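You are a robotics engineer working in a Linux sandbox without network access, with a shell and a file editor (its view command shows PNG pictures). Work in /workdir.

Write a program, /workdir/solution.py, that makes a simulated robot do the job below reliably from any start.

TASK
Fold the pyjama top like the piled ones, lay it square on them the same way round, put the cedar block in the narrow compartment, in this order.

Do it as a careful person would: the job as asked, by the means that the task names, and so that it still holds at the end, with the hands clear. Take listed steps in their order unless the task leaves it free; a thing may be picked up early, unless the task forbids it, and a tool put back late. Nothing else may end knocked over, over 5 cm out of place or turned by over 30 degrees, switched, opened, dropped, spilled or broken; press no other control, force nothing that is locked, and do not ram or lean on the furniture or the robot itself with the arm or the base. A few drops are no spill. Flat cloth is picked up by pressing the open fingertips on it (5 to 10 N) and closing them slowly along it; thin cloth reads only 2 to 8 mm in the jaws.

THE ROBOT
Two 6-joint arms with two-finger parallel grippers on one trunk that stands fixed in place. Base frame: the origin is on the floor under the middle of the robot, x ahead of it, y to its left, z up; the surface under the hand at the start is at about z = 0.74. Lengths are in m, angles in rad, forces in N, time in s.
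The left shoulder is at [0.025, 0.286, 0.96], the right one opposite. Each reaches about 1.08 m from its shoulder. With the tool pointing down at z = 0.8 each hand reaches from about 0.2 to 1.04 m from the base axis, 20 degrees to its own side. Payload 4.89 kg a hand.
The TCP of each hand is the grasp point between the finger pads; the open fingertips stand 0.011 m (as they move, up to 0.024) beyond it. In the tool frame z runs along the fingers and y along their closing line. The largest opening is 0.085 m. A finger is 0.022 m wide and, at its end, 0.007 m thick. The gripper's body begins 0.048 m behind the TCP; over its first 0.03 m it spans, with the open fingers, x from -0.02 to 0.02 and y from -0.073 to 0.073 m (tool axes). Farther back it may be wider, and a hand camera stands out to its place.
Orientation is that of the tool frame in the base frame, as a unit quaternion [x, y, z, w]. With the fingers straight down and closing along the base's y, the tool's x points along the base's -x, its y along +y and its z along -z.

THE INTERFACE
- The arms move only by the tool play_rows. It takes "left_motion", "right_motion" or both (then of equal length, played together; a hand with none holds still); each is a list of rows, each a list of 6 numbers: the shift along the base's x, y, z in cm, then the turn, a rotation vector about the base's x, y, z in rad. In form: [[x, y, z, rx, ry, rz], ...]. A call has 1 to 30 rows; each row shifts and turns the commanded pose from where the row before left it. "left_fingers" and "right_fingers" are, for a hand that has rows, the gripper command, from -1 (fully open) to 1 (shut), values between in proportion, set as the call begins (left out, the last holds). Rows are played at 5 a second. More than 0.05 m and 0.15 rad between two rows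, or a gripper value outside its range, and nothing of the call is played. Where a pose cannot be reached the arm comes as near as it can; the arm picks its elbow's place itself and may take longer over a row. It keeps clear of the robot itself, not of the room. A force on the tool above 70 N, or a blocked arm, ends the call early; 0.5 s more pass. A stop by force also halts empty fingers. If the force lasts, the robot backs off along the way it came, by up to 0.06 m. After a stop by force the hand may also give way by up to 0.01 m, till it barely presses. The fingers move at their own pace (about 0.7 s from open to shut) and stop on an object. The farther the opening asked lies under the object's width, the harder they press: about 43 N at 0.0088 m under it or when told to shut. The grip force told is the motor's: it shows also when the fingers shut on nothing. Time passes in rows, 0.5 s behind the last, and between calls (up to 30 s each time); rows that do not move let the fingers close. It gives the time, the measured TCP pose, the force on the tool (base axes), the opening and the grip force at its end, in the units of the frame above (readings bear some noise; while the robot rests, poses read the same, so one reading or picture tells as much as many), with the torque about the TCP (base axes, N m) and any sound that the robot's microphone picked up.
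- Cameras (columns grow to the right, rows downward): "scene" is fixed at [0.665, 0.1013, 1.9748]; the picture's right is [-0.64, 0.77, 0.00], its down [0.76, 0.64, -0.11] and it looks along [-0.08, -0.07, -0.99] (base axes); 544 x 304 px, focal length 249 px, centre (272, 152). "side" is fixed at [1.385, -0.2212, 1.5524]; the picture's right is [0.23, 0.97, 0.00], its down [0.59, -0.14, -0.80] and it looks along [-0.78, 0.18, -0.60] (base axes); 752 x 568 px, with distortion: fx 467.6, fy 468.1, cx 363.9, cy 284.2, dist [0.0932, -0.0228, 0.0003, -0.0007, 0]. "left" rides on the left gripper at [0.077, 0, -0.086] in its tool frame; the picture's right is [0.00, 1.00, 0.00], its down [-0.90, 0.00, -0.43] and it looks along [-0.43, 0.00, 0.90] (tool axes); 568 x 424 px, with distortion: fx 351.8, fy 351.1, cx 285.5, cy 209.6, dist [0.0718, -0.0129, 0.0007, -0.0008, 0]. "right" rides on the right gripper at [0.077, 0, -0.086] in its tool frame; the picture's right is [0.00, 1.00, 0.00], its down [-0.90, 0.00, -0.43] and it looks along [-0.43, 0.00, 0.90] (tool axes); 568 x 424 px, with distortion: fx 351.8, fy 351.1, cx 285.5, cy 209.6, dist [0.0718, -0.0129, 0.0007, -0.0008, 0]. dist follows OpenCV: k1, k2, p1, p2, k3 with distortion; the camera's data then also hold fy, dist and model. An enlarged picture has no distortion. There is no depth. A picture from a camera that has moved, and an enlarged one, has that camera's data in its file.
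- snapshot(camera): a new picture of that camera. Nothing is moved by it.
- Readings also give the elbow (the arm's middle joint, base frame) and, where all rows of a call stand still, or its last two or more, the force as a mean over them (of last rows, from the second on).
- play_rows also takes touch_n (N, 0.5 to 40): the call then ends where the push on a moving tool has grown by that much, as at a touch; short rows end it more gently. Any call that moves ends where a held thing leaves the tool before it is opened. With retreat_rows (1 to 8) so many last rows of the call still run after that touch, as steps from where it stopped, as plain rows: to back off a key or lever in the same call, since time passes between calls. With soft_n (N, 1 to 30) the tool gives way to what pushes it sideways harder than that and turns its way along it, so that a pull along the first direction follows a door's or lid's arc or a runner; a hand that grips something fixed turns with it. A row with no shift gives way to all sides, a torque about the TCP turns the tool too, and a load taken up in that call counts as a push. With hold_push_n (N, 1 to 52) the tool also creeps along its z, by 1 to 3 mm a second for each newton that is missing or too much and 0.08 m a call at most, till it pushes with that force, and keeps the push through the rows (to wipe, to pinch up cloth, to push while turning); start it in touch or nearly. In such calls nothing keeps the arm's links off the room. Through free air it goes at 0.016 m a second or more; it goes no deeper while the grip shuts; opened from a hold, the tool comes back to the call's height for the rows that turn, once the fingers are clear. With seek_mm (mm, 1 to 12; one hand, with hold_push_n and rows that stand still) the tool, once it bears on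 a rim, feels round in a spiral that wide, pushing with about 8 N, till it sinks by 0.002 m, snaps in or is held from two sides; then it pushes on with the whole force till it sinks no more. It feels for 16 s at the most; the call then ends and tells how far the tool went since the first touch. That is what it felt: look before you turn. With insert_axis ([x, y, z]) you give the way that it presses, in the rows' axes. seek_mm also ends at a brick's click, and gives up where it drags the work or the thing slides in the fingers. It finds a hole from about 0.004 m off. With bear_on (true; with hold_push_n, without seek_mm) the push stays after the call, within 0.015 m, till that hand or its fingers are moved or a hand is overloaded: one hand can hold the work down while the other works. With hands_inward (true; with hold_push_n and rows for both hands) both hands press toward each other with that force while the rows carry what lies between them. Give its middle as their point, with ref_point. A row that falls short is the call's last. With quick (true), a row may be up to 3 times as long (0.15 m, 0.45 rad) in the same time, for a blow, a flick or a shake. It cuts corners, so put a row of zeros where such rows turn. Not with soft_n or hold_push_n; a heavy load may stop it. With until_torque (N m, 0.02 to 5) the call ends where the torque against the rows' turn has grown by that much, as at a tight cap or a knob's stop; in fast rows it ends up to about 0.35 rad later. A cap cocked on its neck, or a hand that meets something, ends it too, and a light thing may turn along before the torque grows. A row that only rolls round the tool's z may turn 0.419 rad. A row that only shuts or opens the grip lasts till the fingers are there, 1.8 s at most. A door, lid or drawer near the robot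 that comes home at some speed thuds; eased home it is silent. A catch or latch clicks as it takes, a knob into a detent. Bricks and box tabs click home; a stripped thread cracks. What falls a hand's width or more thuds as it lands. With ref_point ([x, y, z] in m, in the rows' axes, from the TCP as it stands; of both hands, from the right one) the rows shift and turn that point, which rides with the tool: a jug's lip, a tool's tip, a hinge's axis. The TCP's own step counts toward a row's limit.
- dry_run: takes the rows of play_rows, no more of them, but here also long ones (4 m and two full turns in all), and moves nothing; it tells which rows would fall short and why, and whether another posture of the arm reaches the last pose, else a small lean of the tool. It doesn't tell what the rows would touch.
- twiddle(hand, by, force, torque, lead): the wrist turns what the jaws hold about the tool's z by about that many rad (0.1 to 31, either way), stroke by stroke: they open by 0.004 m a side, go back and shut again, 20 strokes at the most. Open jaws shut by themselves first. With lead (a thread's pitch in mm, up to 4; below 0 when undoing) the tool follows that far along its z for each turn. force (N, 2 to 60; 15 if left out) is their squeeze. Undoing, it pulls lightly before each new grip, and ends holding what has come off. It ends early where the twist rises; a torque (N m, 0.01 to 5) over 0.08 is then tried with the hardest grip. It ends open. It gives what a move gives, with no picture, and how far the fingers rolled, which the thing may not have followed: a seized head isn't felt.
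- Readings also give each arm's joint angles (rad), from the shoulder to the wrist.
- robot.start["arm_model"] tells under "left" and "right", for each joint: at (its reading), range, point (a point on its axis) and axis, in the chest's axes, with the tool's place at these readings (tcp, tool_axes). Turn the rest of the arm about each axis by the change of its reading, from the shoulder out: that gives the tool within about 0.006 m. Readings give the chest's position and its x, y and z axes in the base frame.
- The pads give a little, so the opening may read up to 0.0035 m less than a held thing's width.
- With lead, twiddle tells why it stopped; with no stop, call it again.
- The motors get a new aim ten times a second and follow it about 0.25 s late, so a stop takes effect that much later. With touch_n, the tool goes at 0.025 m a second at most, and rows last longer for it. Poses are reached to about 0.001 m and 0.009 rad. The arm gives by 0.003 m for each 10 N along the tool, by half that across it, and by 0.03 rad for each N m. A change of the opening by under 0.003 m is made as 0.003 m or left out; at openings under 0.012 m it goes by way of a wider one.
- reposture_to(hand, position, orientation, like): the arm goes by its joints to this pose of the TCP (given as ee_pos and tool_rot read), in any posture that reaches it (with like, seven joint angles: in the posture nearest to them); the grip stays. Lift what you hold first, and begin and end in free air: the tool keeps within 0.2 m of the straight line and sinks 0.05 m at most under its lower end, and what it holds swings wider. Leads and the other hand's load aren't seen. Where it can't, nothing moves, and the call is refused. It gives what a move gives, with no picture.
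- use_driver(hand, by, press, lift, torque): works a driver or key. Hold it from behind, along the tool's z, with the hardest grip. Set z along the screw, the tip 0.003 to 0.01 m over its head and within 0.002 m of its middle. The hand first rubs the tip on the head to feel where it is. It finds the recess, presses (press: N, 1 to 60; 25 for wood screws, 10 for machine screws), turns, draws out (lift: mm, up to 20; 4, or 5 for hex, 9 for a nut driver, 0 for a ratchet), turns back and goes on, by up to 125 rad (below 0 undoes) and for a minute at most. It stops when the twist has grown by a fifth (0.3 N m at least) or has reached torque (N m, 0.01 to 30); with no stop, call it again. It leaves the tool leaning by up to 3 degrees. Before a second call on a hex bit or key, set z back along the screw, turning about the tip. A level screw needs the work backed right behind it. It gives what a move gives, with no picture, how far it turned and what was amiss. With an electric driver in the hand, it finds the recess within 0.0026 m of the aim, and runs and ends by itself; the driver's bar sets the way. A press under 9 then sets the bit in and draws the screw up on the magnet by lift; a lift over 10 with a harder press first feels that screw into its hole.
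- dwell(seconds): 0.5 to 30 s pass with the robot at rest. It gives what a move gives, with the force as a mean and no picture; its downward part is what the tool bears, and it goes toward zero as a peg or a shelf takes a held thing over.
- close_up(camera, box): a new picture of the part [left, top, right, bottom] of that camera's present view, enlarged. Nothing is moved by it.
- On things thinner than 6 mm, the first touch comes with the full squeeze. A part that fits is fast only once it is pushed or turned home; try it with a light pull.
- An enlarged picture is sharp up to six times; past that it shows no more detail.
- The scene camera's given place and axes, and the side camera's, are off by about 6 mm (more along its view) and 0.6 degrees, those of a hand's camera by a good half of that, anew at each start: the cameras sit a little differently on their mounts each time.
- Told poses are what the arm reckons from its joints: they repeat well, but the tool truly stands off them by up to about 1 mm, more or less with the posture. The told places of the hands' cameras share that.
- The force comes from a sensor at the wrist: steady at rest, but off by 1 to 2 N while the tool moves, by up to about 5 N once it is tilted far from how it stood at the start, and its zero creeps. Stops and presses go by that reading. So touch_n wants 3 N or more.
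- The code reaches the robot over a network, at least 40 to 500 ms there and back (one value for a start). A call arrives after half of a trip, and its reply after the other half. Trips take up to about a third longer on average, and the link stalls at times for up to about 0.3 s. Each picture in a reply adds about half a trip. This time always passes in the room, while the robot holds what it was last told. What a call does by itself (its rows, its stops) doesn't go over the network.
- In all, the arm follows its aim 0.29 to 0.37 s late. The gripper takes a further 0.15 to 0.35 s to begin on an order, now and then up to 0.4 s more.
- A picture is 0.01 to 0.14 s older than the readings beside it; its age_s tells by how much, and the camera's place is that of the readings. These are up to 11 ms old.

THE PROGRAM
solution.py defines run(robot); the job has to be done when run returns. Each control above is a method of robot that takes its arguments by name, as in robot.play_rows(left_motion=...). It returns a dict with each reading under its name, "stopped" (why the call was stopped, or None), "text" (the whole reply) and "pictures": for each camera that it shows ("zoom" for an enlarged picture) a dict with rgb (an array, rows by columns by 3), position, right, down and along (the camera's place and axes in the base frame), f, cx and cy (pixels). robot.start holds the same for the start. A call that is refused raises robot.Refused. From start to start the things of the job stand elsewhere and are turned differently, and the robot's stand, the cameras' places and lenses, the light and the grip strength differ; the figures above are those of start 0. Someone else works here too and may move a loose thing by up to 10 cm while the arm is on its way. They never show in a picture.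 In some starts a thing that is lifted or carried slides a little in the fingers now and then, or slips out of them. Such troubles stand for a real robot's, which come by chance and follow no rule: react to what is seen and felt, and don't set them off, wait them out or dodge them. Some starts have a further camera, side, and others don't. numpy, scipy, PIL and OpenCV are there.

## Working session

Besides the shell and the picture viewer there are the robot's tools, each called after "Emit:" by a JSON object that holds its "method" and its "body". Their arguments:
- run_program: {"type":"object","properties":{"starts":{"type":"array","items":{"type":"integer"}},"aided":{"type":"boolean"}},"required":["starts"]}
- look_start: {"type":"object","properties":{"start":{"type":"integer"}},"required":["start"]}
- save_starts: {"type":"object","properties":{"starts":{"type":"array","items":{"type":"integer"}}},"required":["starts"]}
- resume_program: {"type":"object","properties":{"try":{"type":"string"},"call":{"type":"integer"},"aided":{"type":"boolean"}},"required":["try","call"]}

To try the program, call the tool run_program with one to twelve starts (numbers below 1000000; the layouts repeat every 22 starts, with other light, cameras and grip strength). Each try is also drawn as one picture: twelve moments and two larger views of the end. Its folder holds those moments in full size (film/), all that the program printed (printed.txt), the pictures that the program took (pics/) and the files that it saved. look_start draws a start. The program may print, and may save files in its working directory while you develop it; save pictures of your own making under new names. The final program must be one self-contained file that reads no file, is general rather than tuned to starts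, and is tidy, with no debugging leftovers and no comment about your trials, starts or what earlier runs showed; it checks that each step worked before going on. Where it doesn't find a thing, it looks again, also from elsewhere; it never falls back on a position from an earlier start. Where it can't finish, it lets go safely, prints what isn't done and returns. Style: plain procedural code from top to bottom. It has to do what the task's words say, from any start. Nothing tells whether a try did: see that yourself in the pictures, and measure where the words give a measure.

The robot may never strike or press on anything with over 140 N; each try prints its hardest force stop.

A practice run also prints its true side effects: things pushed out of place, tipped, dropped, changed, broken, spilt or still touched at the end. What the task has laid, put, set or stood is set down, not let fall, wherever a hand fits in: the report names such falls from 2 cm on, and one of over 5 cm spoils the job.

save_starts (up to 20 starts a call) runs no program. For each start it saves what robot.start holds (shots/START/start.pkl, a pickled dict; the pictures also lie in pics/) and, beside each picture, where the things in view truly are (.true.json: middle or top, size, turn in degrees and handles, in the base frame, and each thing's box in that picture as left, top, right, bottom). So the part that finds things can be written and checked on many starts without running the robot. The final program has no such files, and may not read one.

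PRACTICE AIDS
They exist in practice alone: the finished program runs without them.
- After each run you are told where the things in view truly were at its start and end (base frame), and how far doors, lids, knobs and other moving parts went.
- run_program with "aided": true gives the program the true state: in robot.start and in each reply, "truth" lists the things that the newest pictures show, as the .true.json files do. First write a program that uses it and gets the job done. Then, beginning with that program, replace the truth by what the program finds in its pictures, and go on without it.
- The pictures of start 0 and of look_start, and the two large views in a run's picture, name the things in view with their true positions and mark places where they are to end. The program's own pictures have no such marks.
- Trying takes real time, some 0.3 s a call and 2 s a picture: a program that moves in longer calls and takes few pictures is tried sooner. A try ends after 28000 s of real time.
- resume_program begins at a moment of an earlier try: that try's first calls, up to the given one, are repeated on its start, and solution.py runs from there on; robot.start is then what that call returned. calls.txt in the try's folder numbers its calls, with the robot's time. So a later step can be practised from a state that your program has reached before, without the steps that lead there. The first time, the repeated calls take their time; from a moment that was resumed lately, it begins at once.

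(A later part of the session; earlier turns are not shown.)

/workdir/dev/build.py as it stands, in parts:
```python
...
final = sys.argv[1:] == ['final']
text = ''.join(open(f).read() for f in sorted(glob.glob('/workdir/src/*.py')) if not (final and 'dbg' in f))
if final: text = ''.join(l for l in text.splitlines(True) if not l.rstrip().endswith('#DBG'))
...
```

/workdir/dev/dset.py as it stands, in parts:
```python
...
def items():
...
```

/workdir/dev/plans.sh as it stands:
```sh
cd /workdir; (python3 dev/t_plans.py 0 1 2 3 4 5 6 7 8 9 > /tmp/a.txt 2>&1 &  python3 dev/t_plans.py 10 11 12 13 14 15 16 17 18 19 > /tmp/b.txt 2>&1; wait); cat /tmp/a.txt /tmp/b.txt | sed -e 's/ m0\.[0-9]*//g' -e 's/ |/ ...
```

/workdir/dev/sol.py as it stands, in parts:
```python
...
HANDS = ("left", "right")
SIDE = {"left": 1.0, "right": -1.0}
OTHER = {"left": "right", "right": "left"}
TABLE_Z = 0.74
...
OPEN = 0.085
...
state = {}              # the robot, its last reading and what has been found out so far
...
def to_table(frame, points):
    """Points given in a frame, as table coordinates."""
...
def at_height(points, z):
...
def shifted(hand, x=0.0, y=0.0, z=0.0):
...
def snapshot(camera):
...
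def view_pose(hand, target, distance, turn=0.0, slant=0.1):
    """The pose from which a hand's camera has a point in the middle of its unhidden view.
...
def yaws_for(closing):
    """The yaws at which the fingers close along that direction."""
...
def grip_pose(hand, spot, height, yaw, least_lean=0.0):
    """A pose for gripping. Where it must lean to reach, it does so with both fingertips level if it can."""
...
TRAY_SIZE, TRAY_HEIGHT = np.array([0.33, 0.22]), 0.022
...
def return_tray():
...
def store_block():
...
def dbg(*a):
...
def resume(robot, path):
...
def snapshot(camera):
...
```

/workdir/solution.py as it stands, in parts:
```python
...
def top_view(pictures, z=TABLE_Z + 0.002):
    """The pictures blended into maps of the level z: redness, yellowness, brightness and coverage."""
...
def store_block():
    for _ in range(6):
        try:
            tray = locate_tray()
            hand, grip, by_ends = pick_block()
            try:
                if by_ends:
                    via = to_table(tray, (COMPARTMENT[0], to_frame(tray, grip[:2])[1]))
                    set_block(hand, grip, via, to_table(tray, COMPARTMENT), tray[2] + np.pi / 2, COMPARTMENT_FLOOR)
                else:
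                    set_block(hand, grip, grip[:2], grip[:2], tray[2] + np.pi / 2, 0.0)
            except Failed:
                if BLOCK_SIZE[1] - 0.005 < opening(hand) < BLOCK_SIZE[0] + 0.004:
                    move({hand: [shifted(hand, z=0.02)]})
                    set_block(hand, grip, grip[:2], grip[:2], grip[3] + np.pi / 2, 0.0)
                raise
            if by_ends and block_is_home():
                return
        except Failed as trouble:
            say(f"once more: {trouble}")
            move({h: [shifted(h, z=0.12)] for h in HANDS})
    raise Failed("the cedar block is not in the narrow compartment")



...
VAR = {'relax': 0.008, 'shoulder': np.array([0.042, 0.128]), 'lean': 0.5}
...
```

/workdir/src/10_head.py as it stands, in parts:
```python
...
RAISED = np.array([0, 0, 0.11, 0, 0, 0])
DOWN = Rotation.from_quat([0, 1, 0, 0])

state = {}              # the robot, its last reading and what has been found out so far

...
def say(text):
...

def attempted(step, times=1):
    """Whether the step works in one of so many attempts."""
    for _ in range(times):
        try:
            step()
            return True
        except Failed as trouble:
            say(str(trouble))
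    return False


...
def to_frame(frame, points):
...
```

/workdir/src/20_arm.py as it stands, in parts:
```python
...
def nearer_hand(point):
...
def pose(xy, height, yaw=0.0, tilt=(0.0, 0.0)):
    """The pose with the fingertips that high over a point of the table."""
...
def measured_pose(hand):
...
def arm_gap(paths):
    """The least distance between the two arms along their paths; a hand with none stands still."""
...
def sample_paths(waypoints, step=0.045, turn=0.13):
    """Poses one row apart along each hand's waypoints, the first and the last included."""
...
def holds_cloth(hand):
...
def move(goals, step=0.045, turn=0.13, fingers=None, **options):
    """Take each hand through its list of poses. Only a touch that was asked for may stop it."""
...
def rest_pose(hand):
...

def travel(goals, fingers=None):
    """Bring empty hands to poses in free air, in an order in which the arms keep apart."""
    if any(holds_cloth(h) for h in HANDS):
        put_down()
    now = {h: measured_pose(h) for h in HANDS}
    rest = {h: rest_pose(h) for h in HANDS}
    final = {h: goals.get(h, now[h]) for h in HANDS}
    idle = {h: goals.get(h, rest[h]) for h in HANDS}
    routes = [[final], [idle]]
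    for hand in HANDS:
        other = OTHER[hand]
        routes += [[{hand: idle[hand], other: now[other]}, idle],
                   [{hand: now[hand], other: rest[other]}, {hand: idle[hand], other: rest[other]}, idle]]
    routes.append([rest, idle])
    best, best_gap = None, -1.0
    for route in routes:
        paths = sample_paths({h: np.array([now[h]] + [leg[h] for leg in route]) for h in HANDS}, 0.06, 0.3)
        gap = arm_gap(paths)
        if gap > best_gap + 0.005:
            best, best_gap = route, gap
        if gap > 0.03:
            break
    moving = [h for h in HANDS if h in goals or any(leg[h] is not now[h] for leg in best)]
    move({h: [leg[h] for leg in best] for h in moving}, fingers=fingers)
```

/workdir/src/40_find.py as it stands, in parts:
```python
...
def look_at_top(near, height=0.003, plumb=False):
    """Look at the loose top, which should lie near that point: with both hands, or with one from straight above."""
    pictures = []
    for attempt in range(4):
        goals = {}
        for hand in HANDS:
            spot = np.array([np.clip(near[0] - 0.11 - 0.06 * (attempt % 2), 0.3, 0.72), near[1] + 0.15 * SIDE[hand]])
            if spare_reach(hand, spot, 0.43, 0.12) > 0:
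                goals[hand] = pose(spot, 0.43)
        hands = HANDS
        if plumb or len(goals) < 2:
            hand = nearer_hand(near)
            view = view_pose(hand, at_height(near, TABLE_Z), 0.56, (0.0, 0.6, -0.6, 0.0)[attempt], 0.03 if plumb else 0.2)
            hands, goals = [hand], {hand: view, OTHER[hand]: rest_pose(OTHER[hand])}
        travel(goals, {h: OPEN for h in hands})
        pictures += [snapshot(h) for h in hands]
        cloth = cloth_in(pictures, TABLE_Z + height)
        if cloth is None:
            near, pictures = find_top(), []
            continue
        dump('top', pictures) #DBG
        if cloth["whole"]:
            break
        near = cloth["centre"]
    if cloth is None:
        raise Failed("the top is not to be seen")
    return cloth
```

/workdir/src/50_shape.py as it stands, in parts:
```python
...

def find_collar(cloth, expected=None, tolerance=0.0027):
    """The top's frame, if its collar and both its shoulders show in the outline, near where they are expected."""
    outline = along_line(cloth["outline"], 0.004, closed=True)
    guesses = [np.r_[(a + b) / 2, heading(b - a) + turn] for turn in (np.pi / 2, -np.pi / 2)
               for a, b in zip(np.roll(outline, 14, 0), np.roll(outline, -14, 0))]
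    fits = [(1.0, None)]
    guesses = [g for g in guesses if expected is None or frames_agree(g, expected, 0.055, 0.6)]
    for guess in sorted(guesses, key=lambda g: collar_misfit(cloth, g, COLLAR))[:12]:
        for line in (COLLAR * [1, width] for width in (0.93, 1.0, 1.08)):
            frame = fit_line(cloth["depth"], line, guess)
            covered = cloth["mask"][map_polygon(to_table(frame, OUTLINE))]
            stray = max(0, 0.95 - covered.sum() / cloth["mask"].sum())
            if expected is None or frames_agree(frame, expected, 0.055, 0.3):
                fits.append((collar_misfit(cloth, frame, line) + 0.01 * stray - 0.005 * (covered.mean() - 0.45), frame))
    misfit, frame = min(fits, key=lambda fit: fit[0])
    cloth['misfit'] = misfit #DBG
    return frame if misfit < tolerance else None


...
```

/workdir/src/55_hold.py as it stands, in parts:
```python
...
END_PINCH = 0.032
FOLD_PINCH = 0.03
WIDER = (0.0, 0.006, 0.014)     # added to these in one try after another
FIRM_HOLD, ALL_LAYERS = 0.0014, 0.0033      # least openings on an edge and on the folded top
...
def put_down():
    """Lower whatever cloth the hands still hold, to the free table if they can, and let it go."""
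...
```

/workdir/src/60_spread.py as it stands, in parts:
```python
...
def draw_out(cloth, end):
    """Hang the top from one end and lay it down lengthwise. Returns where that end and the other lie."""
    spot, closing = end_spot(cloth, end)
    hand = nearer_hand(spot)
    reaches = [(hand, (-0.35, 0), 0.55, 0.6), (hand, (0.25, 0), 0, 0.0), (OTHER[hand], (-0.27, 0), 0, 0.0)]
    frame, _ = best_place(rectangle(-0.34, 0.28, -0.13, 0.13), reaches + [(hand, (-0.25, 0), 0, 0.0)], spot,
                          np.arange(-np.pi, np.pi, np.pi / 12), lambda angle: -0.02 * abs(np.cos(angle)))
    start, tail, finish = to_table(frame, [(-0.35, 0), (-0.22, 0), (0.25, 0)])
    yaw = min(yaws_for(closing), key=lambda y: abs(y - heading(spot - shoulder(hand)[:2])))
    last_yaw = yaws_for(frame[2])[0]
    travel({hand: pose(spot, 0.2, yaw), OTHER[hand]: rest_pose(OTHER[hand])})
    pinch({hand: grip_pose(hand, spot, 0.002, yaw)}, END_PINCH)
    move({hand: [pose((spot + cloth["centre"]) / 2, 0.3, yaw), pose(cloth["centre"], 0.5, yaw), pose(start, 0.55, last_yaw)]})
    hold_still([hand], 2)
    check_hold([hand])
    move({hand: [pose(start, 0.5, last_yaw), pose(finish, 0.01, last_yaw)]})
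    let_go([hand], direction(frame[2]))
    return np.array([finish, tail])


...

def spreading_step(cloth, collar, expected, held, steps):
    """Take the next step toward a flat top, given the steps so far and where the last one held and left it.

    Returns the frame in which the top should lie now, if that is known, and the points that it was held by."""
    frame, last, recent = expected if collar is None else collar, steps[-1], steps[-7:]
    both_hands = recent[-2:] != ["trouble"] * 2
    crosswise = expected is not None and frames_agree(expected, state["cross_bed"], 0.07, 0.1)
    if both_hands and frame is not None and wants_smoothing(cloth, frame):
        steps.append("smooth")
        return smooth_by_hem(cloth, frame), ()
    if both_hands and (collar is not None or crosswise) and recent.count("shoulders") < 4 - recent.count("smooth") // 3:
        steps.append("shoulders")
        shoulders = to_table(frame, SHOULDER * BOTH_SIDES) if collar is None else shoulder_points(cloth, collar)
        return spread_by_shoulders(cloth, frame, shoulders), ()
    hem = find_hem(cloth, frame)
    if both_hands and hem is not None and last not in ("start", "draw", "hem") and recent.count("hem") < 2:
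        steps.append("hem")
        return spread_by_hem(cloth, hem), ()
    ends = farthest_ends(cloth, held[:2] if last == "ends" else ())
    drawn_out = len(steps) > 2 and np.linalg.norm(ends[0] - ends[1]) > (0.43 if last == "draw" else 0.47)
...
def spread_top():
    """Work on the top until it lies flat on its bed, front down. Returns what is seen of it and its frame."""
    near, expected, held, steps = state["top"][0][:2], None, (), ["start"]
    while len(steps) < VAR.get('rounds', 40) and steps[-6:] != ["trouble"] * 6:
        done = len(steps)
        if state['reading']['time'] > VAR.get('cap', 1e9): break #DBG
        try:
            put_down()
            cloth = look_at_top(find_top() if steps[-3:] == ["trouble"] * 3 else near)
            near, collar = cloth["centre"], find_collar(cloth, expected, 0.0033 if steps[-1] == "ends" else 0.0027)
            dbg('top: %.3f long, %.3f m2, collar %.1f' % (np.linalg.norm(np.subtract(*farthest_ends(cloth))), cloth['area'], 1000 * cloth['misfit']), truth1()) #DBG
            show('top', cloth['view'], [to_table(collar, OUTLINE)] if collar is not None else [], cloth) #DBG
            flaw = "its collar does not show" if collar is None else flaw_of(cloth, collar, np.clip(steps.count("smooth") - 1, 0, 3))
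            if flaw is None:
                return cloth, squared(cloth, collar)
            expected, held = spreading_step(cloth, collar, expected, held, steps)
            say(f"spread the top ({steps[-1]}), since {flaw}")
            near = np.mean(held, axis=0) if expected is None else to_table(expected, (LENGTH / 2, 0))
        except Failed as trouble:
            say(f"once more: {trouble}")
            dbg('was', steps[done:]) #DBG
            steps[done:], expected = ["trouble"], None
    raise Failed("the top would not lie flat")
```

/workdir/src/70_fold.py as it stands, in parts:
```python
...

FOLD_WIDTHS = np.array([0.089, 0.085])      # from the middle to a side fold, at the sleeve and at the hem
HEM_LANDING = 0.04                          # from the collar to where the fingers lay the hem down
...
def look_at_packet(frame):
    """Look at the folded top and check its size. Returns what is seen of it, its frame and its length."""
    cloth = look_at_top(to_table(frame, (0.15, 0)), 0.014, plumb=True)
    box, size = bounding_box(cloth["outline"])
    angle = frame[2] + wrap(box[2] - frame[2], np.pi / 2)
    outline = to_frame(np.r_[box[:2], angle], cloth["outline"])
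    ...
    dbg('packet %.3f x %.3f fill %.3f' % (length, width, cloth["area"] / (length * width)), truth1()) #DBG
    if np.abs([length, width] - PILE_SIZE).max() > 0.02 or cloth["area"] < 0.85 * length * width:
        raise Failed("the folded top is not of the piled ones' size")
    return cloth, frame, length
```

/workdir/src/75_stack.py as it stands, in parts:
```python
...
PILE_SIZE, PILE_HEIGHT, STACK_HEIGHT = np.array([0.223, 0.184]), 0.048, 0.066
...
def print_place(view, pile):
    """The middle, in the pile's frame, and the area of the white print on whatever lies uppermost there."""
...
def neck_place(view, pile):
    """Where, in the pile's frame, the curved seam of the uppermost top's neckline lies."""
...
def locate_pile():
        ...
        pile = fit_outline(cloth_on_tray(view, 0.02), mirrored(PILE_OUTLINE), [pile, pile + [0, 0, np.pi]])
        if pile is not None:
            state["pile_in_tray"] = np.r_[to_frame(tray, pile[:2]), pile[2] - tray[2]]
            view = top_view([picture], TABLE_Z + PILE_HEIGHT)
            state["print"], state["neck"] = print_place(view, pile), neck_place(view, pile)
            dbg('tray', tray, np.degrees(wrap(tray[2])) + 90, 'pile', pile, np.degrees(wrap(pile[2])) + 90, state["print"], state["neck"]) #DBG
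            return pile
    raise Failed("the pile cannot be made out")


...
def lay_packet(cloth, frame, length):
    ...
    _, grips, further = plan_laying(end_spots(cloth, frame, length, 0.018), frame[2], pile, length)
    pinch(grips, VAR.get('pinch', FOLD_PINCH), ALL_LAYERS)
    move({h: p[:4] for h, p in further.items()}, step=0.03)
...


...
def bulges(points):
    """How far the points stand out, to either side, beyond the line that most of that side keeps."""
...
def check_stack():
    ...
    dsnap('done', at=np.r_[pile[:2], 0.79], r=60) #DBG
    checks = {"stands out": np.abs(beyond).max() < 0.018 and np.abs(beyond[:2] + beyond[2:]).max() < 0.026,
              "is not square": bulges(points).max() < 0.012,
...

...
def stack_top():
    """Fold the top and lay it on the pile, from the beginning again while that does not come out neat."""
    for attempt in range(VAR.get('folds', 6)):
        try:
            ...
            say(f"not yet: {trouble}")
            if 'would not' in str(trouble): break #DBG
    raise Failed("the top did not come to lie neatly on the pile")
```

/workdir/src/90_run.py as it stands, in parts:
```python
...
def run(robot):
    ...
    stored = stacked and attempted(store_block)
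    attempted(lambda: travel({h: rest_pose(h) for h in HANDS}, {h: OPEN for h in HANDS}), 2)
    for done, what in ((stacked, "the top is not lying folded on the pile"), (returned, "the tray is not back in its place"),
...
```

```bash
cd /workdir; cat /tmp/ed.py; rm -rf /tmp/src_025; cp -r src /tmp/src_025; cat > /tmp/e1.py <<'E'
import sys; sys.path.insert(0,'/tmp')
import re
def sub(f,a,b):
    p='/workdir/src/'+f; t=open(p).read(); assert t.count(a)==1,(f,a,t.count(a)); open(p,'w').write(t.replace(a,b))
t=open('/workdir/src/20_arm.py').read(); i=t.index('def travel(')
open('/workdir/src/20_arm.py','w').write(t[:i]+'''def travel(goals, fingers=None):
    """Bring the empty hands to poses in free air, or to rest, in an order in which the arms keep apart."""
    if any(holds_cloth(h) for h in HANDS):
        put_down()
    now = {h: measured_pose(h) for h in HANDS}
    rest = {h: rest_pose(h) for h in HANDS}
    final = {**rest, **goals}
    routes = [[final]]
    for hand, other in OTHER.items():
        routes += [[{hand: final[hand], other: now[other]}, final],
                   [{hand: now[hand], other: rest[other]}, {hand: final[hand], other: rest[other]}, final]]
    best, best_gap = None, -1.0
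    for route in routes + [[rest, final]]:
        gap = arm_gap(sample_paths({h: np.array([leg[h] for leg in [now] + route]) for h in HANDS}, 0.06, 0.3))
        if gap > best_gap + 0.005:
            best, best_gap = route, gap
        if gap > 0.03:
            break
    move({h: [leg[h] for leg in best] for h in HANDS}, fingers=fingers)
''')
sub('40_find.py','''        hands = HANDS
        if plumb or len(goals) < 2:
            hand = nearer_hand(near)
            view = view_pose(hand, at_height(near, TABLE_Z), 0.56, (0.0, 0.6, -0.6, 0.0)[attempt], 0.03 if plumb else 0.2)
            hands, goals = [hand], {hand: view, OTHER[hand]: rest_pose(OTHER[hand])}
        travel(goals, {h: OPEN for h in hands})
        pictures += [snapshot(h) for h in hands]
''','''        if plumb or len(goals) < 2:
            hand = nearer_hand(near)
            goals = {hand: view_pose(hand, at_height(near, TABLE_Z), 0.56, turn, 0.03 if plumb else 0.2)}
        travel(goals, {h: OPEN for h in goals})
        pictures += [snapshot(h) for h in goals]
''')
sub('40_find.py','''    for attempt in range(4):
        goals = {}
        for hand in HANDS:
            spot = np.array([np.clip(near[0] - 0.11 - 0.06 * (attempt % 2), 0.3, 0.72), near[1] + 0.15 * SIDE[hand]])
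''','''    for back, turn in ((0.11, 0.0), (0.17, 0.6), (0.11, -0.6), (0.17, 0.0)):
        goals = {}
        for hand in HANDS:
            spot = np.array([np.clip(near[0] - back, 0.3, 0.72), near[1] + 0.15 * SIDE[hand]])
''')
sub('60_spread.py','''    travel({hand: pose(spot, 0.2, yaw), OTHER[hand]: rest_pose(OTHER[hand])})
''','')
sub('90_run.py','travel({h: rest_pose(h) for h in HANDS}, {h: OPEN for h in HANDS})','travel({}, {h: OPEN for h in HANDS})')
sub('70_fold.py','[0.089, 0.085]','[0.091, 0.081]')
sub('70_fold.py','PILE_SIZE).max() > 0.02 or','PILE_SIZE).max() > 0.017 or')
sub('75_stack.py',"VAR.get('pinch', FOLD_PINCH)","FOLD_PINCH")
sub('55_hold.py','FOLD_PINCH = 0.03\n','FOLD_PINCH = 0.032\n')
sub('60_spread.py','''            near, collar = cloth["centre"], find_collar(cloth, expected, 0.0033 if steps[-1] == "ends" else 0.0027)
''','''            near, collar = cloth["centre"], collar_after(steps[-1], cloth, expected)
''')
sub('60_spread.py','''def spreading_step(''','''def collar_after(step, cloth, expected):
    """The top's frame, if its collar shows after that step. What was taken for the hem may have been a side."""
    collar = find_collar(cloth, expected, {"ends": 0.0033, "hem": 0.005}.get(step, 0.0027))
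    return find_collar(cloth, None, 0.002) if collar is None and step == "hem" else collar


def spreading_step(''')
sub('50_shape.py','def find_collar(cloth, expected=None, tolerance=0.0027):','def find_collar(cloth, expected, tolerance):')
sub('60_spread.py','''    if both_hands and (collar is not None or crosswise) and recent.count("shoulders") < 4 - recent.count("smooth") // 3:
''','''    worn_out = last != "hem" and recent.count("shoulders") >= 4 - recent.count("smooth") // 3
    if both_hands and (collar is not None or crosswise) and not worn_out:
''')
E
python3 /tmp/e1.py; python3 dev/build.py; sed -n '/^def spreading_step/,/^def spread_top/p' src/60_spread.py
```

```text
def sub(f,a,b,n=1):
    s=open(f).read(); assert s.count(a)>=1,(f,a); open(f,'w').write(s.replace(a,b) if n==0 else s.replace(a,b,n))
def cut(f,a,b,new=''):
    s=open(f).read(); i=s.index(a); j=s.index(b,i+1) if b else len(s); open(f,'w').write(s[:i]+new+s[j:])
def spreading_step(cloth, collar, expected, held, steps):
    """Take the next step toward a flat top, given the steps so far and where the last one held and left it.

    Returns the frame in which the top should lie now, if that is known, and the points that it was held by."""
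    frame, last, recent = expected if collar is None else collar, steps[-1], steps[-7:]
    both_hands = recent[-2:] != ["trouble"] * 2
    crosswise = expected is not None and frames_agree(expected, state["cross_bed"], 0.07, 0.1)
    if both_hands and frame is not None and wants_smoothing(cloth, frame):
        steps.append("smooth")
        return smooth_by_hem(cloth, frame), ()
    worn_out = last != "hem" and recent.count("shoulders") >= 4 - recent.count("smooth") // 3
    if both_hands and (collar is not None or crosswise) and not worn_out:
        steps.append("shoulders")
        shoulders = to_table(frame, SHOULDER * BOTH_SIDES) if collar is None else shoulder_points(cloth, collar)
        return spread_by_shoulders(cloth, frame, shoulders), ()
    hem = find_hem(cloth, frame)
    if both_hands and hem is not None and last not in ("start", "draw", "hem") and recent.count("hem") < 2:
        steps.append("hem")
        return spread_by_hem(cloth, hem), ()
    ends = farthest_ends(cloth, held[:2] if last == "ends" else ())
    drawn_out = len(steps) > 2 and np.linalg.norm(ends[0] - ends[1]) > (0.43 if last == "draw" else 0.47)
    if both_hands and drawn_out and recent[-2:] != ["ends"] * 2:
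        steps.append("ends")
        return None, spread_between_ends(cloth, ends)
    if last == "ends":
        end = apex(cloth, held)
    elif last == "draw":
        end = max(ends, key=lambda e: np.linalg.norm(e - held[0]))
    else:
        end = sorted(ends, key=lambda e: np.linalg.norm(e - (0.5, 0)))[recent.count("trouble") // 2 % 2]
    steps.append("draw")
    return None, draw_out(cloth, end)


def spread_top():
```

```bash
cd /workdir; cat > /tmp/ed2.py <<'E'
def sub(f,a,b):
    p='/workdir/src/'+f; t=open(p).read(); assert t.count(a)==1,(f,a,t.count(a)); open(p,'w').write(t.replace(a,b))
E
cat > /tmp/e2.py <<'E'
import sys; sys.path.insert(0,'/tmp')
from ed2 import sub
sub('60_spread.py','''    worn_out = last != "hem" and recent.count("shoulders") >= 4 - recent.count("smooth") // 3
    if both_hands and (collar is not None or crosswise) and not worn_out:
''','''    lately = since(steps, "draw", "ends", "hem")
    shoulders_spent = lately.count("shoulders") + lately.count("smooth") // 3 >= 4
    if both_hands and (collar is not None or crosswise) and not shoulders_spent:
''')
sub('60_spread.py','''    if both_hands and hem is not None and last not in ("start", "draw", "hem") and recent.count("hem") < 2:
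''','''    hem_spent = recent.count("hem") >= 2 or since(steps, "draw", "ends").count("hem") >= 2
    if both_hands and hem is not None and last not in ("start", "draw", "hem") and not hem_spent:
''')
sub('60_spread.py','''def spreading_step(''','''def since(steps, *kinds):
    """The steps that followed the last one of these kinds."""
    return list(itertools.takewhile(lambda step: step not in kinds, reversed(steps)))


def spreading_step(''')
E
python3 /tmp/e2.py; cat > /tmp/exp.py <<'E'

def run(robot):
    resume(robot, '025_start77/d25_tray.pkl')
    hand='right'
    def tell(tag):
        r=state['reading']; dbg(tag, r['text'][:700].replace('\n',' | '), measured_pose('right'), measured_pose('left'))
    tray=np.array([0.473,-0.4853,3.0773]); rim=(0.004-TRAY_SIZE[0]/2,0)
    for g in (grip_pose('right',to_table(tray,rim),0.04,yaws_for(tray[2])[0]), pose((0.412,-0.665),0.04,-1.95)):
        for dz in (0.12,0.0):
            try: move({hand:[g+[0,0,dz,0,0,0]]})
            except Failed as e: dbg(e)
            tell('at %s'%dz)
        dbg(robot.dry_run(right_motion=[[0,0,-0.5,0,0,0]]*8)['text'])
        move({hand:[shifted(hand,z=0.15)]})
    return_tray(); store_block(); travel({}, {h: OPEN for h in HANDS})
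E
python3 dev/build.py /tmp/exp.py; bash dev/plans.sh 2>&1 | tail -22 | cut -c1-200
```

```text
0.1s s0 near .21 pile [0.78 .33 .09] bed [ .76 -0.1 3.14] room .067 cross [ 0.5 0. -1.57] draw .06 resh .03 cross .02 crossF .02 bedF -0.10 smooth .03 hem .04 s0 .04 s1 .04 fh .03 lay .02
0.4s s1 near .27 pile [ .87 .28 -0.05] bed [ .76 -0.12 3.14] room .058 cross [ .53 0. -1.57] draw .12 resh .03 cross .02 crossF .02 bedF -0.10 smooth .03 hem .03 s0 .04 s1 .04 fh .03 lay .03
0.1s s2 near .26 pile [0.82 .34 .14] bed [ .76 -0.1 3.14] room .067 cross [ .53 0. -1.57] draw .12 resh .03 cross .02 crossF .02 bedF -0.10 smooth .03 hem .04 s0 .04 s1 .04 fh .03 lay .03
0.1s s3 near .21 pile [ .77 .29 -0.07] bed [ .76 -0.12 3.14] room .062 cross [ 0.5 0. -1.57] draw .00 resh .03 cross .02 crossF .02 bedF -0.10 smooth .03 hem .03 s0 .04 s1 .04 fh .03 lay .03
2.7s s4 near .31 pile [ 0.5 -0.38 3.07] bed [0.39 0. .15] room -0.018 cross [ .58 -0.02 1.57] draw .00 resh .03 cross .03 crossF .02 bedF -0.10 smooth .03 hem .04 s0 .02 s1 .02 fh .03 lay .03
0.1s s5 near .21 pile [0.81 .44 .07] bed [0.76 0. 3.14] room .081 cross [ 0.5 0. -1.57] draw .20 resh .03 cross .02 crossF .02 bedF -0.10 smooth .03 hem .04 s0 .04 s1 .04 fh .03 lay .02
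0.1s s6 near .31 pile [ .91 .37 -0.07] bed [ 0.8 -0.05 3.14] room .071 cross [ .58 .03 -1.57] draw .26 resh .03 cross .02 crossF .02 bedF -0.10 smooth .03 hem .04 s0 .04 s1 .04 fh .03 lay .03
0.1s s7 near .21 pile [0.77 .28 .03] bed [ .76 -0.12 3.14] room .060 cross [ 0.5 0. -1.57] draw .04 resh .03 cross .02 crossF .02 bedF -0.10 smooth .03 hem .03 s0 .04 s1 .04 fh .03 lay .03
2.3s s8 near .21 pile [ 0.4 -0.29 -3.12] bed [ .36 .13 -0.3 ] room .040 cross [0.5 0. 1.57] draw .04 resh .03 cross -0.01 crossF .03 bedF -0.11 smooth .03 hem .04 s0 .02 s1 .04 fh .03 lay .03
1.3s s9 near .21 pile [ .78 .23 -0.05] bed [ .76 -0.17 3.29] room .071 cross [ 0.5 0. -1.57] draw .00 resh .03 cross .03 crossF .02 bedF -0.10 smooth .03 hem .04 s0 .03 s1 .04 fh .03 lay .03
1.0s s10 near .31 pile [0.9 .29 .05] bed [ 0.8 -0.12 3.29] room .053 cross [ .58 .03 -1.57] draw .16 resh .03 cross .03 crossF .02 bedF -0.10 smooth .03 hem .04 s0 .04 s1 .04 fh .03 lay .03
0.5s s11 near .21 pile [ .39 -0.48 3.07] bed [ .34 -0.02 .15] room .032 cross [0.5 0. 1.57] draw .10 resh .03 cross .03 crossF .02 bedF -0.10 smooth .03 hem .04 s0 .04 s1 .04 fh .03 lay .01
0.1s s12 near .21 pile [0.76 .34 0. ] bed [ .74 -0.07 3.14] room .062 cross [ 0.5 0. -1.57] draw .06 resh .03 cross .02 crossF .02 bedF -0.10 smooth .03 hem .04 s0 .04 s1 .04 fh .03 lay .03
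0.1s s13 near .26 pile [ .86 .34 -0.05] bed [ .76 -0.07 3.14] room .066 cross [ .53 0. -1.57] draw .16 resh .03 cross .02 crossF .02 bedF -0.10 smooth .03 hem .03 s0 .04 s1 .04 fh .03 lay .03
0.1s s14 near .31 pile [0.9 .38 .02] bed [ 0.8 -0.05 3.14] room .069 cross [ .58 .03 -1.57] draw .22 resh .03 cross .02 crossF .02 bedF -0.10 smooth .03 hem .04 s0 .04 s1 .04 fh .03 lay .02
0.8s s15 near .37 pile [0.94 .34 .07] bed [ 0.8 -0.05 3.14] room .015 cross [ .63 .08 -1.57] draw .24 resh .03 cross .02 crossF .02 bedF -0.10 smooth .03 hem .04 s0 .04 s1 .04 fh .03 lay .03
1.5s s16 near .26 pile [ .48 -0.34 -3.05] bed [ .38 .08 -0.15] room .027 cross [0.53 0. 1.57] draw .00 resh .03 cross .02 crossF .03 bedF -0.10 smooth .03 hem .04 s0 .02 s1 .04 fh .03 lay .03
0.1s s17 near .26 pile [0.86 .33 0. ] bed [ .76 -0.1 3.14] room .080 cross [ .53 0. -1.57] draw .14 resh .03 cross .02 crossF .02 bedF -0.10 smooth .03 hem .04 s0 .04 s1 .04 fh .03 lay .02
0.5s s18 near .25 pile [ 0.4 -0.48 -3.14] bed [ .34 -0.02 .15] room .034 cross [0.5 0. 1.57] draw .12 resh .03 cross .03 crossF .02 bedF -0.10 smooth .03 hem .04 s0 .04 s1 .04 fh .03 lay .02
10.3s s19 near .46 pile [ .64 -0.33 -3.04] bed [0.5 .03 0. ] room -0.048 cross [ .69 -0.07 1.57] draw .00 resh .03 cross .02 crossF .02 bedF -0.10 smooth .03 hem .04 s0 -0.06 s1 -0.05 fh -0.01 lay .03
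```

Emit:
{"method": "resume_program", "body": {"try": "025_start77", "call": 172, "aided": true}}

```text
start 77: the program ran to its end; ended at 396 s after 37 calls; force stops 0; side effects: none; picture: runs/026_start77/film.png
truly, at the start (base frame, m): yellow pyjama top middle [0.676, 0.383, 0.775], its own corners (two of the hem, then the upper outer ends) [[0.604, 0.394, 0.742], [0.661, 0.387, 0.741], [0.705, 0.289, 0.745], [0.621, 0.453, 0.741]], the middle of its top edge [0.771, 0.351, 0.742], 19% lying open; cedar block middle [0.413, -0.663, 0.751], turned 157.0 degrees; narrow compartment top [0.555, -0.489, 0.746], turned -94.0 degrees; folded pyjama top middle [0.388, -0.472, 0.777], turned -93.0 degrees
truly, at the end (base frame, m): yellow pyjama top middle [0.377, -0.479, 0.8], its own corners (two of the hem, then the upper outer ends) [[0.467, -0.446, 0.793], [0.458, -0.531, 0.798], [0.434, -0.429, 0.804], [0.426, -0.535, 0.803]], the middle of its top edge [0.491, -0.487, 0.789], 27% lying open; cedar block middle [0.555, -0.49, 0.757], turned -93.0 degrees; narrow compartment top [0.556, -0.489, 0.746], turned -94.0 degrees; folded pyjama top middle [0.388, -0.475, 0.777], turned -92.0 degrees; folded pyjama top middle [0.398, -0.486, 0.756], turned -95.0 degrees; linen tray middle [0.432, -0.481, 0.751], turned -94.0 degrees
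```

```bash
cd /workdir; cut -c1-900 runs/026_start77/log.txt | head -24
```

```text
[1598 332.0] at 0.12 time: 332.0 | left_ee_pos: [0.3182, -0.4005, 0.9397] | left_tool_rot: [0.712, 0.686, -0.108, 0.104] | left_contact_force: [-0.8, 0.7, -1.1] | left_moment: [-0.12, -0.08, 0.06] | left_grip_width: 0.018 | left_grasp_force: 0.1 | left_joint angles: [1.065, 0.81, 0.0, 1.038, 2.108, 1.417, -0.522] | left_elbow: [0.2031, 0.1469, 1.253] | right_ee_pos: [0.6341, -0.4956, 0.9265] | right_tool_rot: [-0.683, 0.73, 0.002, 0.002] | right_contact_force: [0.6, -0.3, 0.7] | right_moment: [0.04, 0.07, 0.03] | right_grip_width: 0.0852 | right_grasp_force: 0.1 | right_joint angles: [-0.367, 0.298, 0.0, 1.801, 2.096, 1.566, -1.873] | right_elbow: [0.1792, -0.458, 1.3659] | right joints allow a turn about the tool's z of: [4.887, -1.047] | chest p [ 0.6341 -0.4955  0.9005  1.5043  0.0057 -0.0002] [ 0.3179 -0.4082  0.9149 -1.608  -0.3008  0.0113]
[1600 333.3] at 0.0 time: 333.3 | left_ee_pos: [0.3185, -0.4006, 0.9396] | left_tool_rot: [0.711, 0.687, -0.108, 0.104] | left_contact_force: [-0.4, 0.4, -1.4] | left_moment: [-0.12, -0.04, 0.05] | left_grip_width: 0.018 | left_grasp_force: 0.1 | left_joint angles: [1.065, 0.81, 0.0, 1.038, 2.108, 1.417, -0.522] | left_elbow: [0.2031, 0.1469, 1.253] | right_ee_pos: [0.6337, -0.4958, 0.8203] | right_tool_rot: [-0.683, 0.73, -0.002, -0.001] | right_contact_force: [0.2, -0.9, -0.1] | right_moment: [0.12, 0.0, 0.01] | right_grip_width: 0.0852 | right_grasp_force: 0.1 | right_joint angles: [-0.363, 0.457, 0.0, 1.908, 2.367, 1.576, -1.868] | right_elbow: [0.238, -0.4799, 1.3411] | right hand out of reach, approached as far as the arm can: row 3 (row  [ 0.6337 -0.4959  0.7943  1.5043 -0.0043 -0.0013] [ 0.3182 -0.4083  0.9148 -1.6051 -0.3008  0.0108]
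[1600 333.3] right hand would fall short: row 1, 2, 3, 4, 5, 6, 7, 8 (row 1: the arm would meet the other arm; short by 0.004 m and 0.0 rad; no clear posture reaches the last pose from here)
[1609 341.1] at 0.12 time: 341.1 | left_ee_pos: [0.3183, -0.4006, 0.9397] | left_tool_rot: [0.712, 0.686, -0.109, 0.104] | left_contact_force: [-1.0, 0.2, -1.3] | left_moment: [-0.08, -0.14, 0.06] | left_grip_width: 0.018 | left_grasp_force: 0.1 | left_joint angles: [1.065, 0.81, 0.0, 1.038, 2.108, 1.417, -0.522] | left_elbow: [0.2031, 0.1469, 1.253] | right_ee_pos: [0.4124, -0.6661, 0.9248] | right_tool_rot: [0.827, 0.562, 0.001, 0.002] | right_contact_force: [0.3, -0.8, 0.3] | right_moment: [0.1, 0.05, 0.02] | right_grip_width: 0.0852 | right_grasp_force: 0.1 | right_joint angles: [-0.929, -0.044, 0.0, 2.204, 2.164, 1.569, 1.019] | right_elbow: [0.055, -0.4011, 1.3851] | right joints allow a turn about the tool's z of: [1.92, -4.014] | chest pos [ 0.4125 -0.6662  0.8988 -1.9478 -0.0022 -0.0039] [ 0.318  -0.4083  0.9149 -1.608  -0.3022  0.0127]
[1611 342.5] at 0.0 time: 342.5 | left_ee_pos: [0.3183, -0.4006, 0.9397] | left_tool_rot: [0.712, 0.686, -0.108, 0.104] | left_contact_force: [-1.2, 0.0, -0.8] | left_moment: [-0.05, -0.16, 0.08] | left_grip_width: 0.018 | left_grasp_force: 0.1 | left_joint angles: [1.065, 0.81, 0.0, 1.038, 2.11, 1.417, -0.522] | left_elbow: [0.2031, 0.1469, 1.253] | right_ee_pos: [0.4117, -0.6649, 0.8089] | right_tool_rot: [0.827, 0.563, 0.001, 0.001] | right_contact_force: [0.8, -0.7, 0.2] | right_moment: [0.1, 0.11, 0.02] | right_grip_width: 0.0852 | right_grasp_force: 0.0 | right_joint angles: [-0.927, 0.208, 0.0, 2.342, 2.552, 1.571, 1.019] | right_elbow: [0.118, -0.4861, 1.376] | right joints allow a turn about the tool's z of: [1.92, -4.014] | chest positi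 [ 0.4118 -0.6649  0.7829 -1.9462 -0.0005 -0.0028] [ 0.318  -0.4083  0.9149 -1.608  -0.3008  0.0113]
[1611 342.5] right hand would fall short: row 1, 2, 3, 4, 5, 6, 7, 8 (row 1: the arm would meet the other arm; short by 0.005 m and 0.0 rad; no clear posture reaches the last pose from here; it does with the tool turned by [0.105, 0.244, 0.0] rad about the base axes)
[1613 344.2] pushing the tray back
[1624 349.3] fit [ 0.4727 -0.4853  3.0782] [0.0008 0.0018 0.0042] [0.0017]
[1643 357.7] rim r z11.0 w6.0 F[0.9, -0.1, 0.0]
[1654 360.2] slid r z11.0 w6.0 F[2.7, -0.3, 0.7]
[1666 366.5] fit [ 0.4327 -0.4826  3.0814] [0.0009 0.0018 0.0047] [0.0018]
[1670 367.9] fit [ 0.4327 -0.4825  3.0817] [0.0009 0.0019 0.0044] [0.0018]
[1675 370.2] block [ 0.4125 -0.6647 -0.3906] [0.0721 0.0396]
[1680 373.4] block [ 0.4115 -0.6653 -0.3948] [0.0732 0.0443]
[1688 379.2] block r z-3.0 w70.0 F[0.7, -1.0, 1.1]
[1690 380.5] block r z36.3 w70.0 F[0.6, -0.6, 0.2]
[1705 388.8] set True r z3.3 w70.0 F[1.0, 0.3, 1.3]
[1715 393.2] block [ 0.5558 -0.491   1.4995] [0.0738 0.0416]
```

```bash
cd /workdir; cat > /tmp/e3.py <<'E'
import sys; sys.path.insert(0,'/tmp')
from ed2 import sub
sub('10_head.py','''DOWN = Rotation.from_quat([0, 1, 0, 0])
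''','''DOWN = Rotation.from_quat([0, 1, 0, 0])
PATIENCE = 2400         # seconds after which the top is not begun on again
''')
sub('10_head.py','''def attempted(''','''def time_left():
    return state["reading"]["time"] < PATIENCE


def attempted(''')
sub('60_spread.py',"while len(steps) < VAR.get('rounds', 40) and steps","while time_left() and steps")
sub('75_stack.py',"range(VAR.get('folds', 6))","range(6)")
sub('75_stack.py','''            if 'would not' in str(trouble): break #DBG
''','''        if not time_left():
            break
''')
sub('75_stack.py','''        if pile is not None:
            state["pile_in_tray"] = np.r_[to_frame(tray, pile[:2]), pile[2] - tray[2]]
            view = top_view([picture], TABLE_Z + PILE_HEIGHT)
            state["print"], state["neck"] = print_place(view, pile), neck_place(view, pile)
''','''        view = top_view([picture], TABLE_Z + PILE_HEIGHT)
        if pile is not None and print_place(view, pile)[1] > 0:
            state["pile_in_tray"] = np.r_[to_frame(tray, pile[:2]), pile[2] - tray[2]]
            state["print"], state["neck"] = print_place(view, pile), neck_place(view, pile)
''')
sub('75_stack.py','''    checks = {"stands out"''','''    say(f"the top's edges lie within {1000 * np.abs(beyond).max():.0f} mm of the pile's, "
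        f"its collar {1000 * abs(neck[1]):.0f} mm off the middle, and {1000 * bulges(points).max():.0f} mm stick out")
    checks = {"stands out"''')
E
python3 /tmp/e3.py; python3 dev/build.py final; grep -n "VAR\|dbg\|DBG\|dump(\|dsnap\|hs(" solution.py; awk 'length>120{print FILENAME": "FNR": "length}' solution.py; wc solution.py; python3 - <<'E'
import ast,re,builtins
t=open('/workdir/solution.py').read(); tree=ast.parse(t)
top=[]
for n in tree.body:
    if isinstance(n,(ast.FunctionDef,ast.ClassDef)): top.append(n.name)
    elif isinstance(n,ast.Assign): top+=[x.id for x in ast.walk(n.targets[0]) if isinstance(x,ast.Name)]
loads=[x.id for x in ast.walk(tree) if isinstance(x,ast.Name) and isinstance(x.ctx,ast.Load)]
print('unused top', [n for n in top if n not in loads])
for f in tree.body:
    if isinstance(f,ast.FunctionDef):
        st={x.id for x in ast.walk(f) if isinstance(x,ast.Name) and isinstance(x.ctx,ast.Store)}|{a.arg for x in ast.walk(f) if isinstance(x,ast.arguments) for a in x.args}
        st|={x.name for x in ast.walk(f) if isinstance(x,(ast.FunctionDef,ast.ExceptHandler)) and x is not f and x.name}|{x.kwarg.arg for x in ast.walk(f) if isinstance(x,ast.arguments) and x.kwarg}|{x.vararg.arg for x in ast.walk(f) if isinstance(x,ast.arguments) and x.vararg}
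        ld={x.id for x in ast.walk(f) if isinstance(x,ast.Name) and isinstance(x.ctx,ast.Load)}
        u=st-ld-{'_'}
        if u: print('unused in',f.name,u)
        und=ld-st-set(top)-set(dir(builtins))-{'np','cv2','itertools','ndimage','least_squares','Rotation'}
        if und: print('undefined in',f.name,und)
        sh=st&set(top)
        if sh: print('shadow in',f.name,sh)
print([i+1 for i,l in enumerate(t.split('\n')) if l.startswith('# -----') and t.split('\n')[i-2:i]!=['','']], re.findall(r'\n\n\n\n.*',t))
E
```

```text
220:def sample_paths(waypoints, step=0.045, turn=0.13):
238:    paths = sample_paths({h: np.vstack([lean_to_reach(h, w[:1]), w[1:]]) for h, w in waypoints.items()}, 0.06, 0.3)
275:    paths = sample_paths({h: np.vstack([measured_pose(h), g]) for h, g in goals.items()}, step, turn)
315:        gap = arm_gap(sample_paths({h: np.array([leg[h] for leg in [now] + route]) for h in HANDS}, 0.06, 0.3))
1295:def side_widths(cloth, frame, length):
1321:        widths = side_widths(cloth, frame, LENGTH)[:side + 1]
solution.py: 773: 121
solution.py: 780: 121
solution.py: 881: 126
solution.py: 1020: 124
solution.py: 1035: 124
solution.py: 1036: 131
solution.py: 1048: 125
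solution.py: 1062: 126
solution.py: 1080: 125
solution.py: 1083: 127
solution.py: 1131: 132
solution.py: 1228: 133
solution.py: 1252: 128
solution.py: 1265: 123
solution.py: 1298: 125
solution.py: 1342: 122
solution.py: 1383: 122
solution.py: 1471: 122
solution.py: 1520: 132
solution.py: 1622: 128
solution.py: 1656: 125
solution.py: 1739: 125
 1743 10590 84970 solution.py
unused top []
shadow in along_line {'run'}
shadow in sample_paths {'run'}
unused in regions {'count'}
shadow in lift_and_lay {'run'}
unused in spread_between_ends {'order'}
unused in spread_by_hem {'order'}
unused in look_at_packet {'size'}
unused in plan_laying {'order'}
unused in set_block {'touched'}
[322, 810, 994, 1239, 1338, 1609] ['\n\n\n\n# ---------------------------------------------------------------- the job']
```

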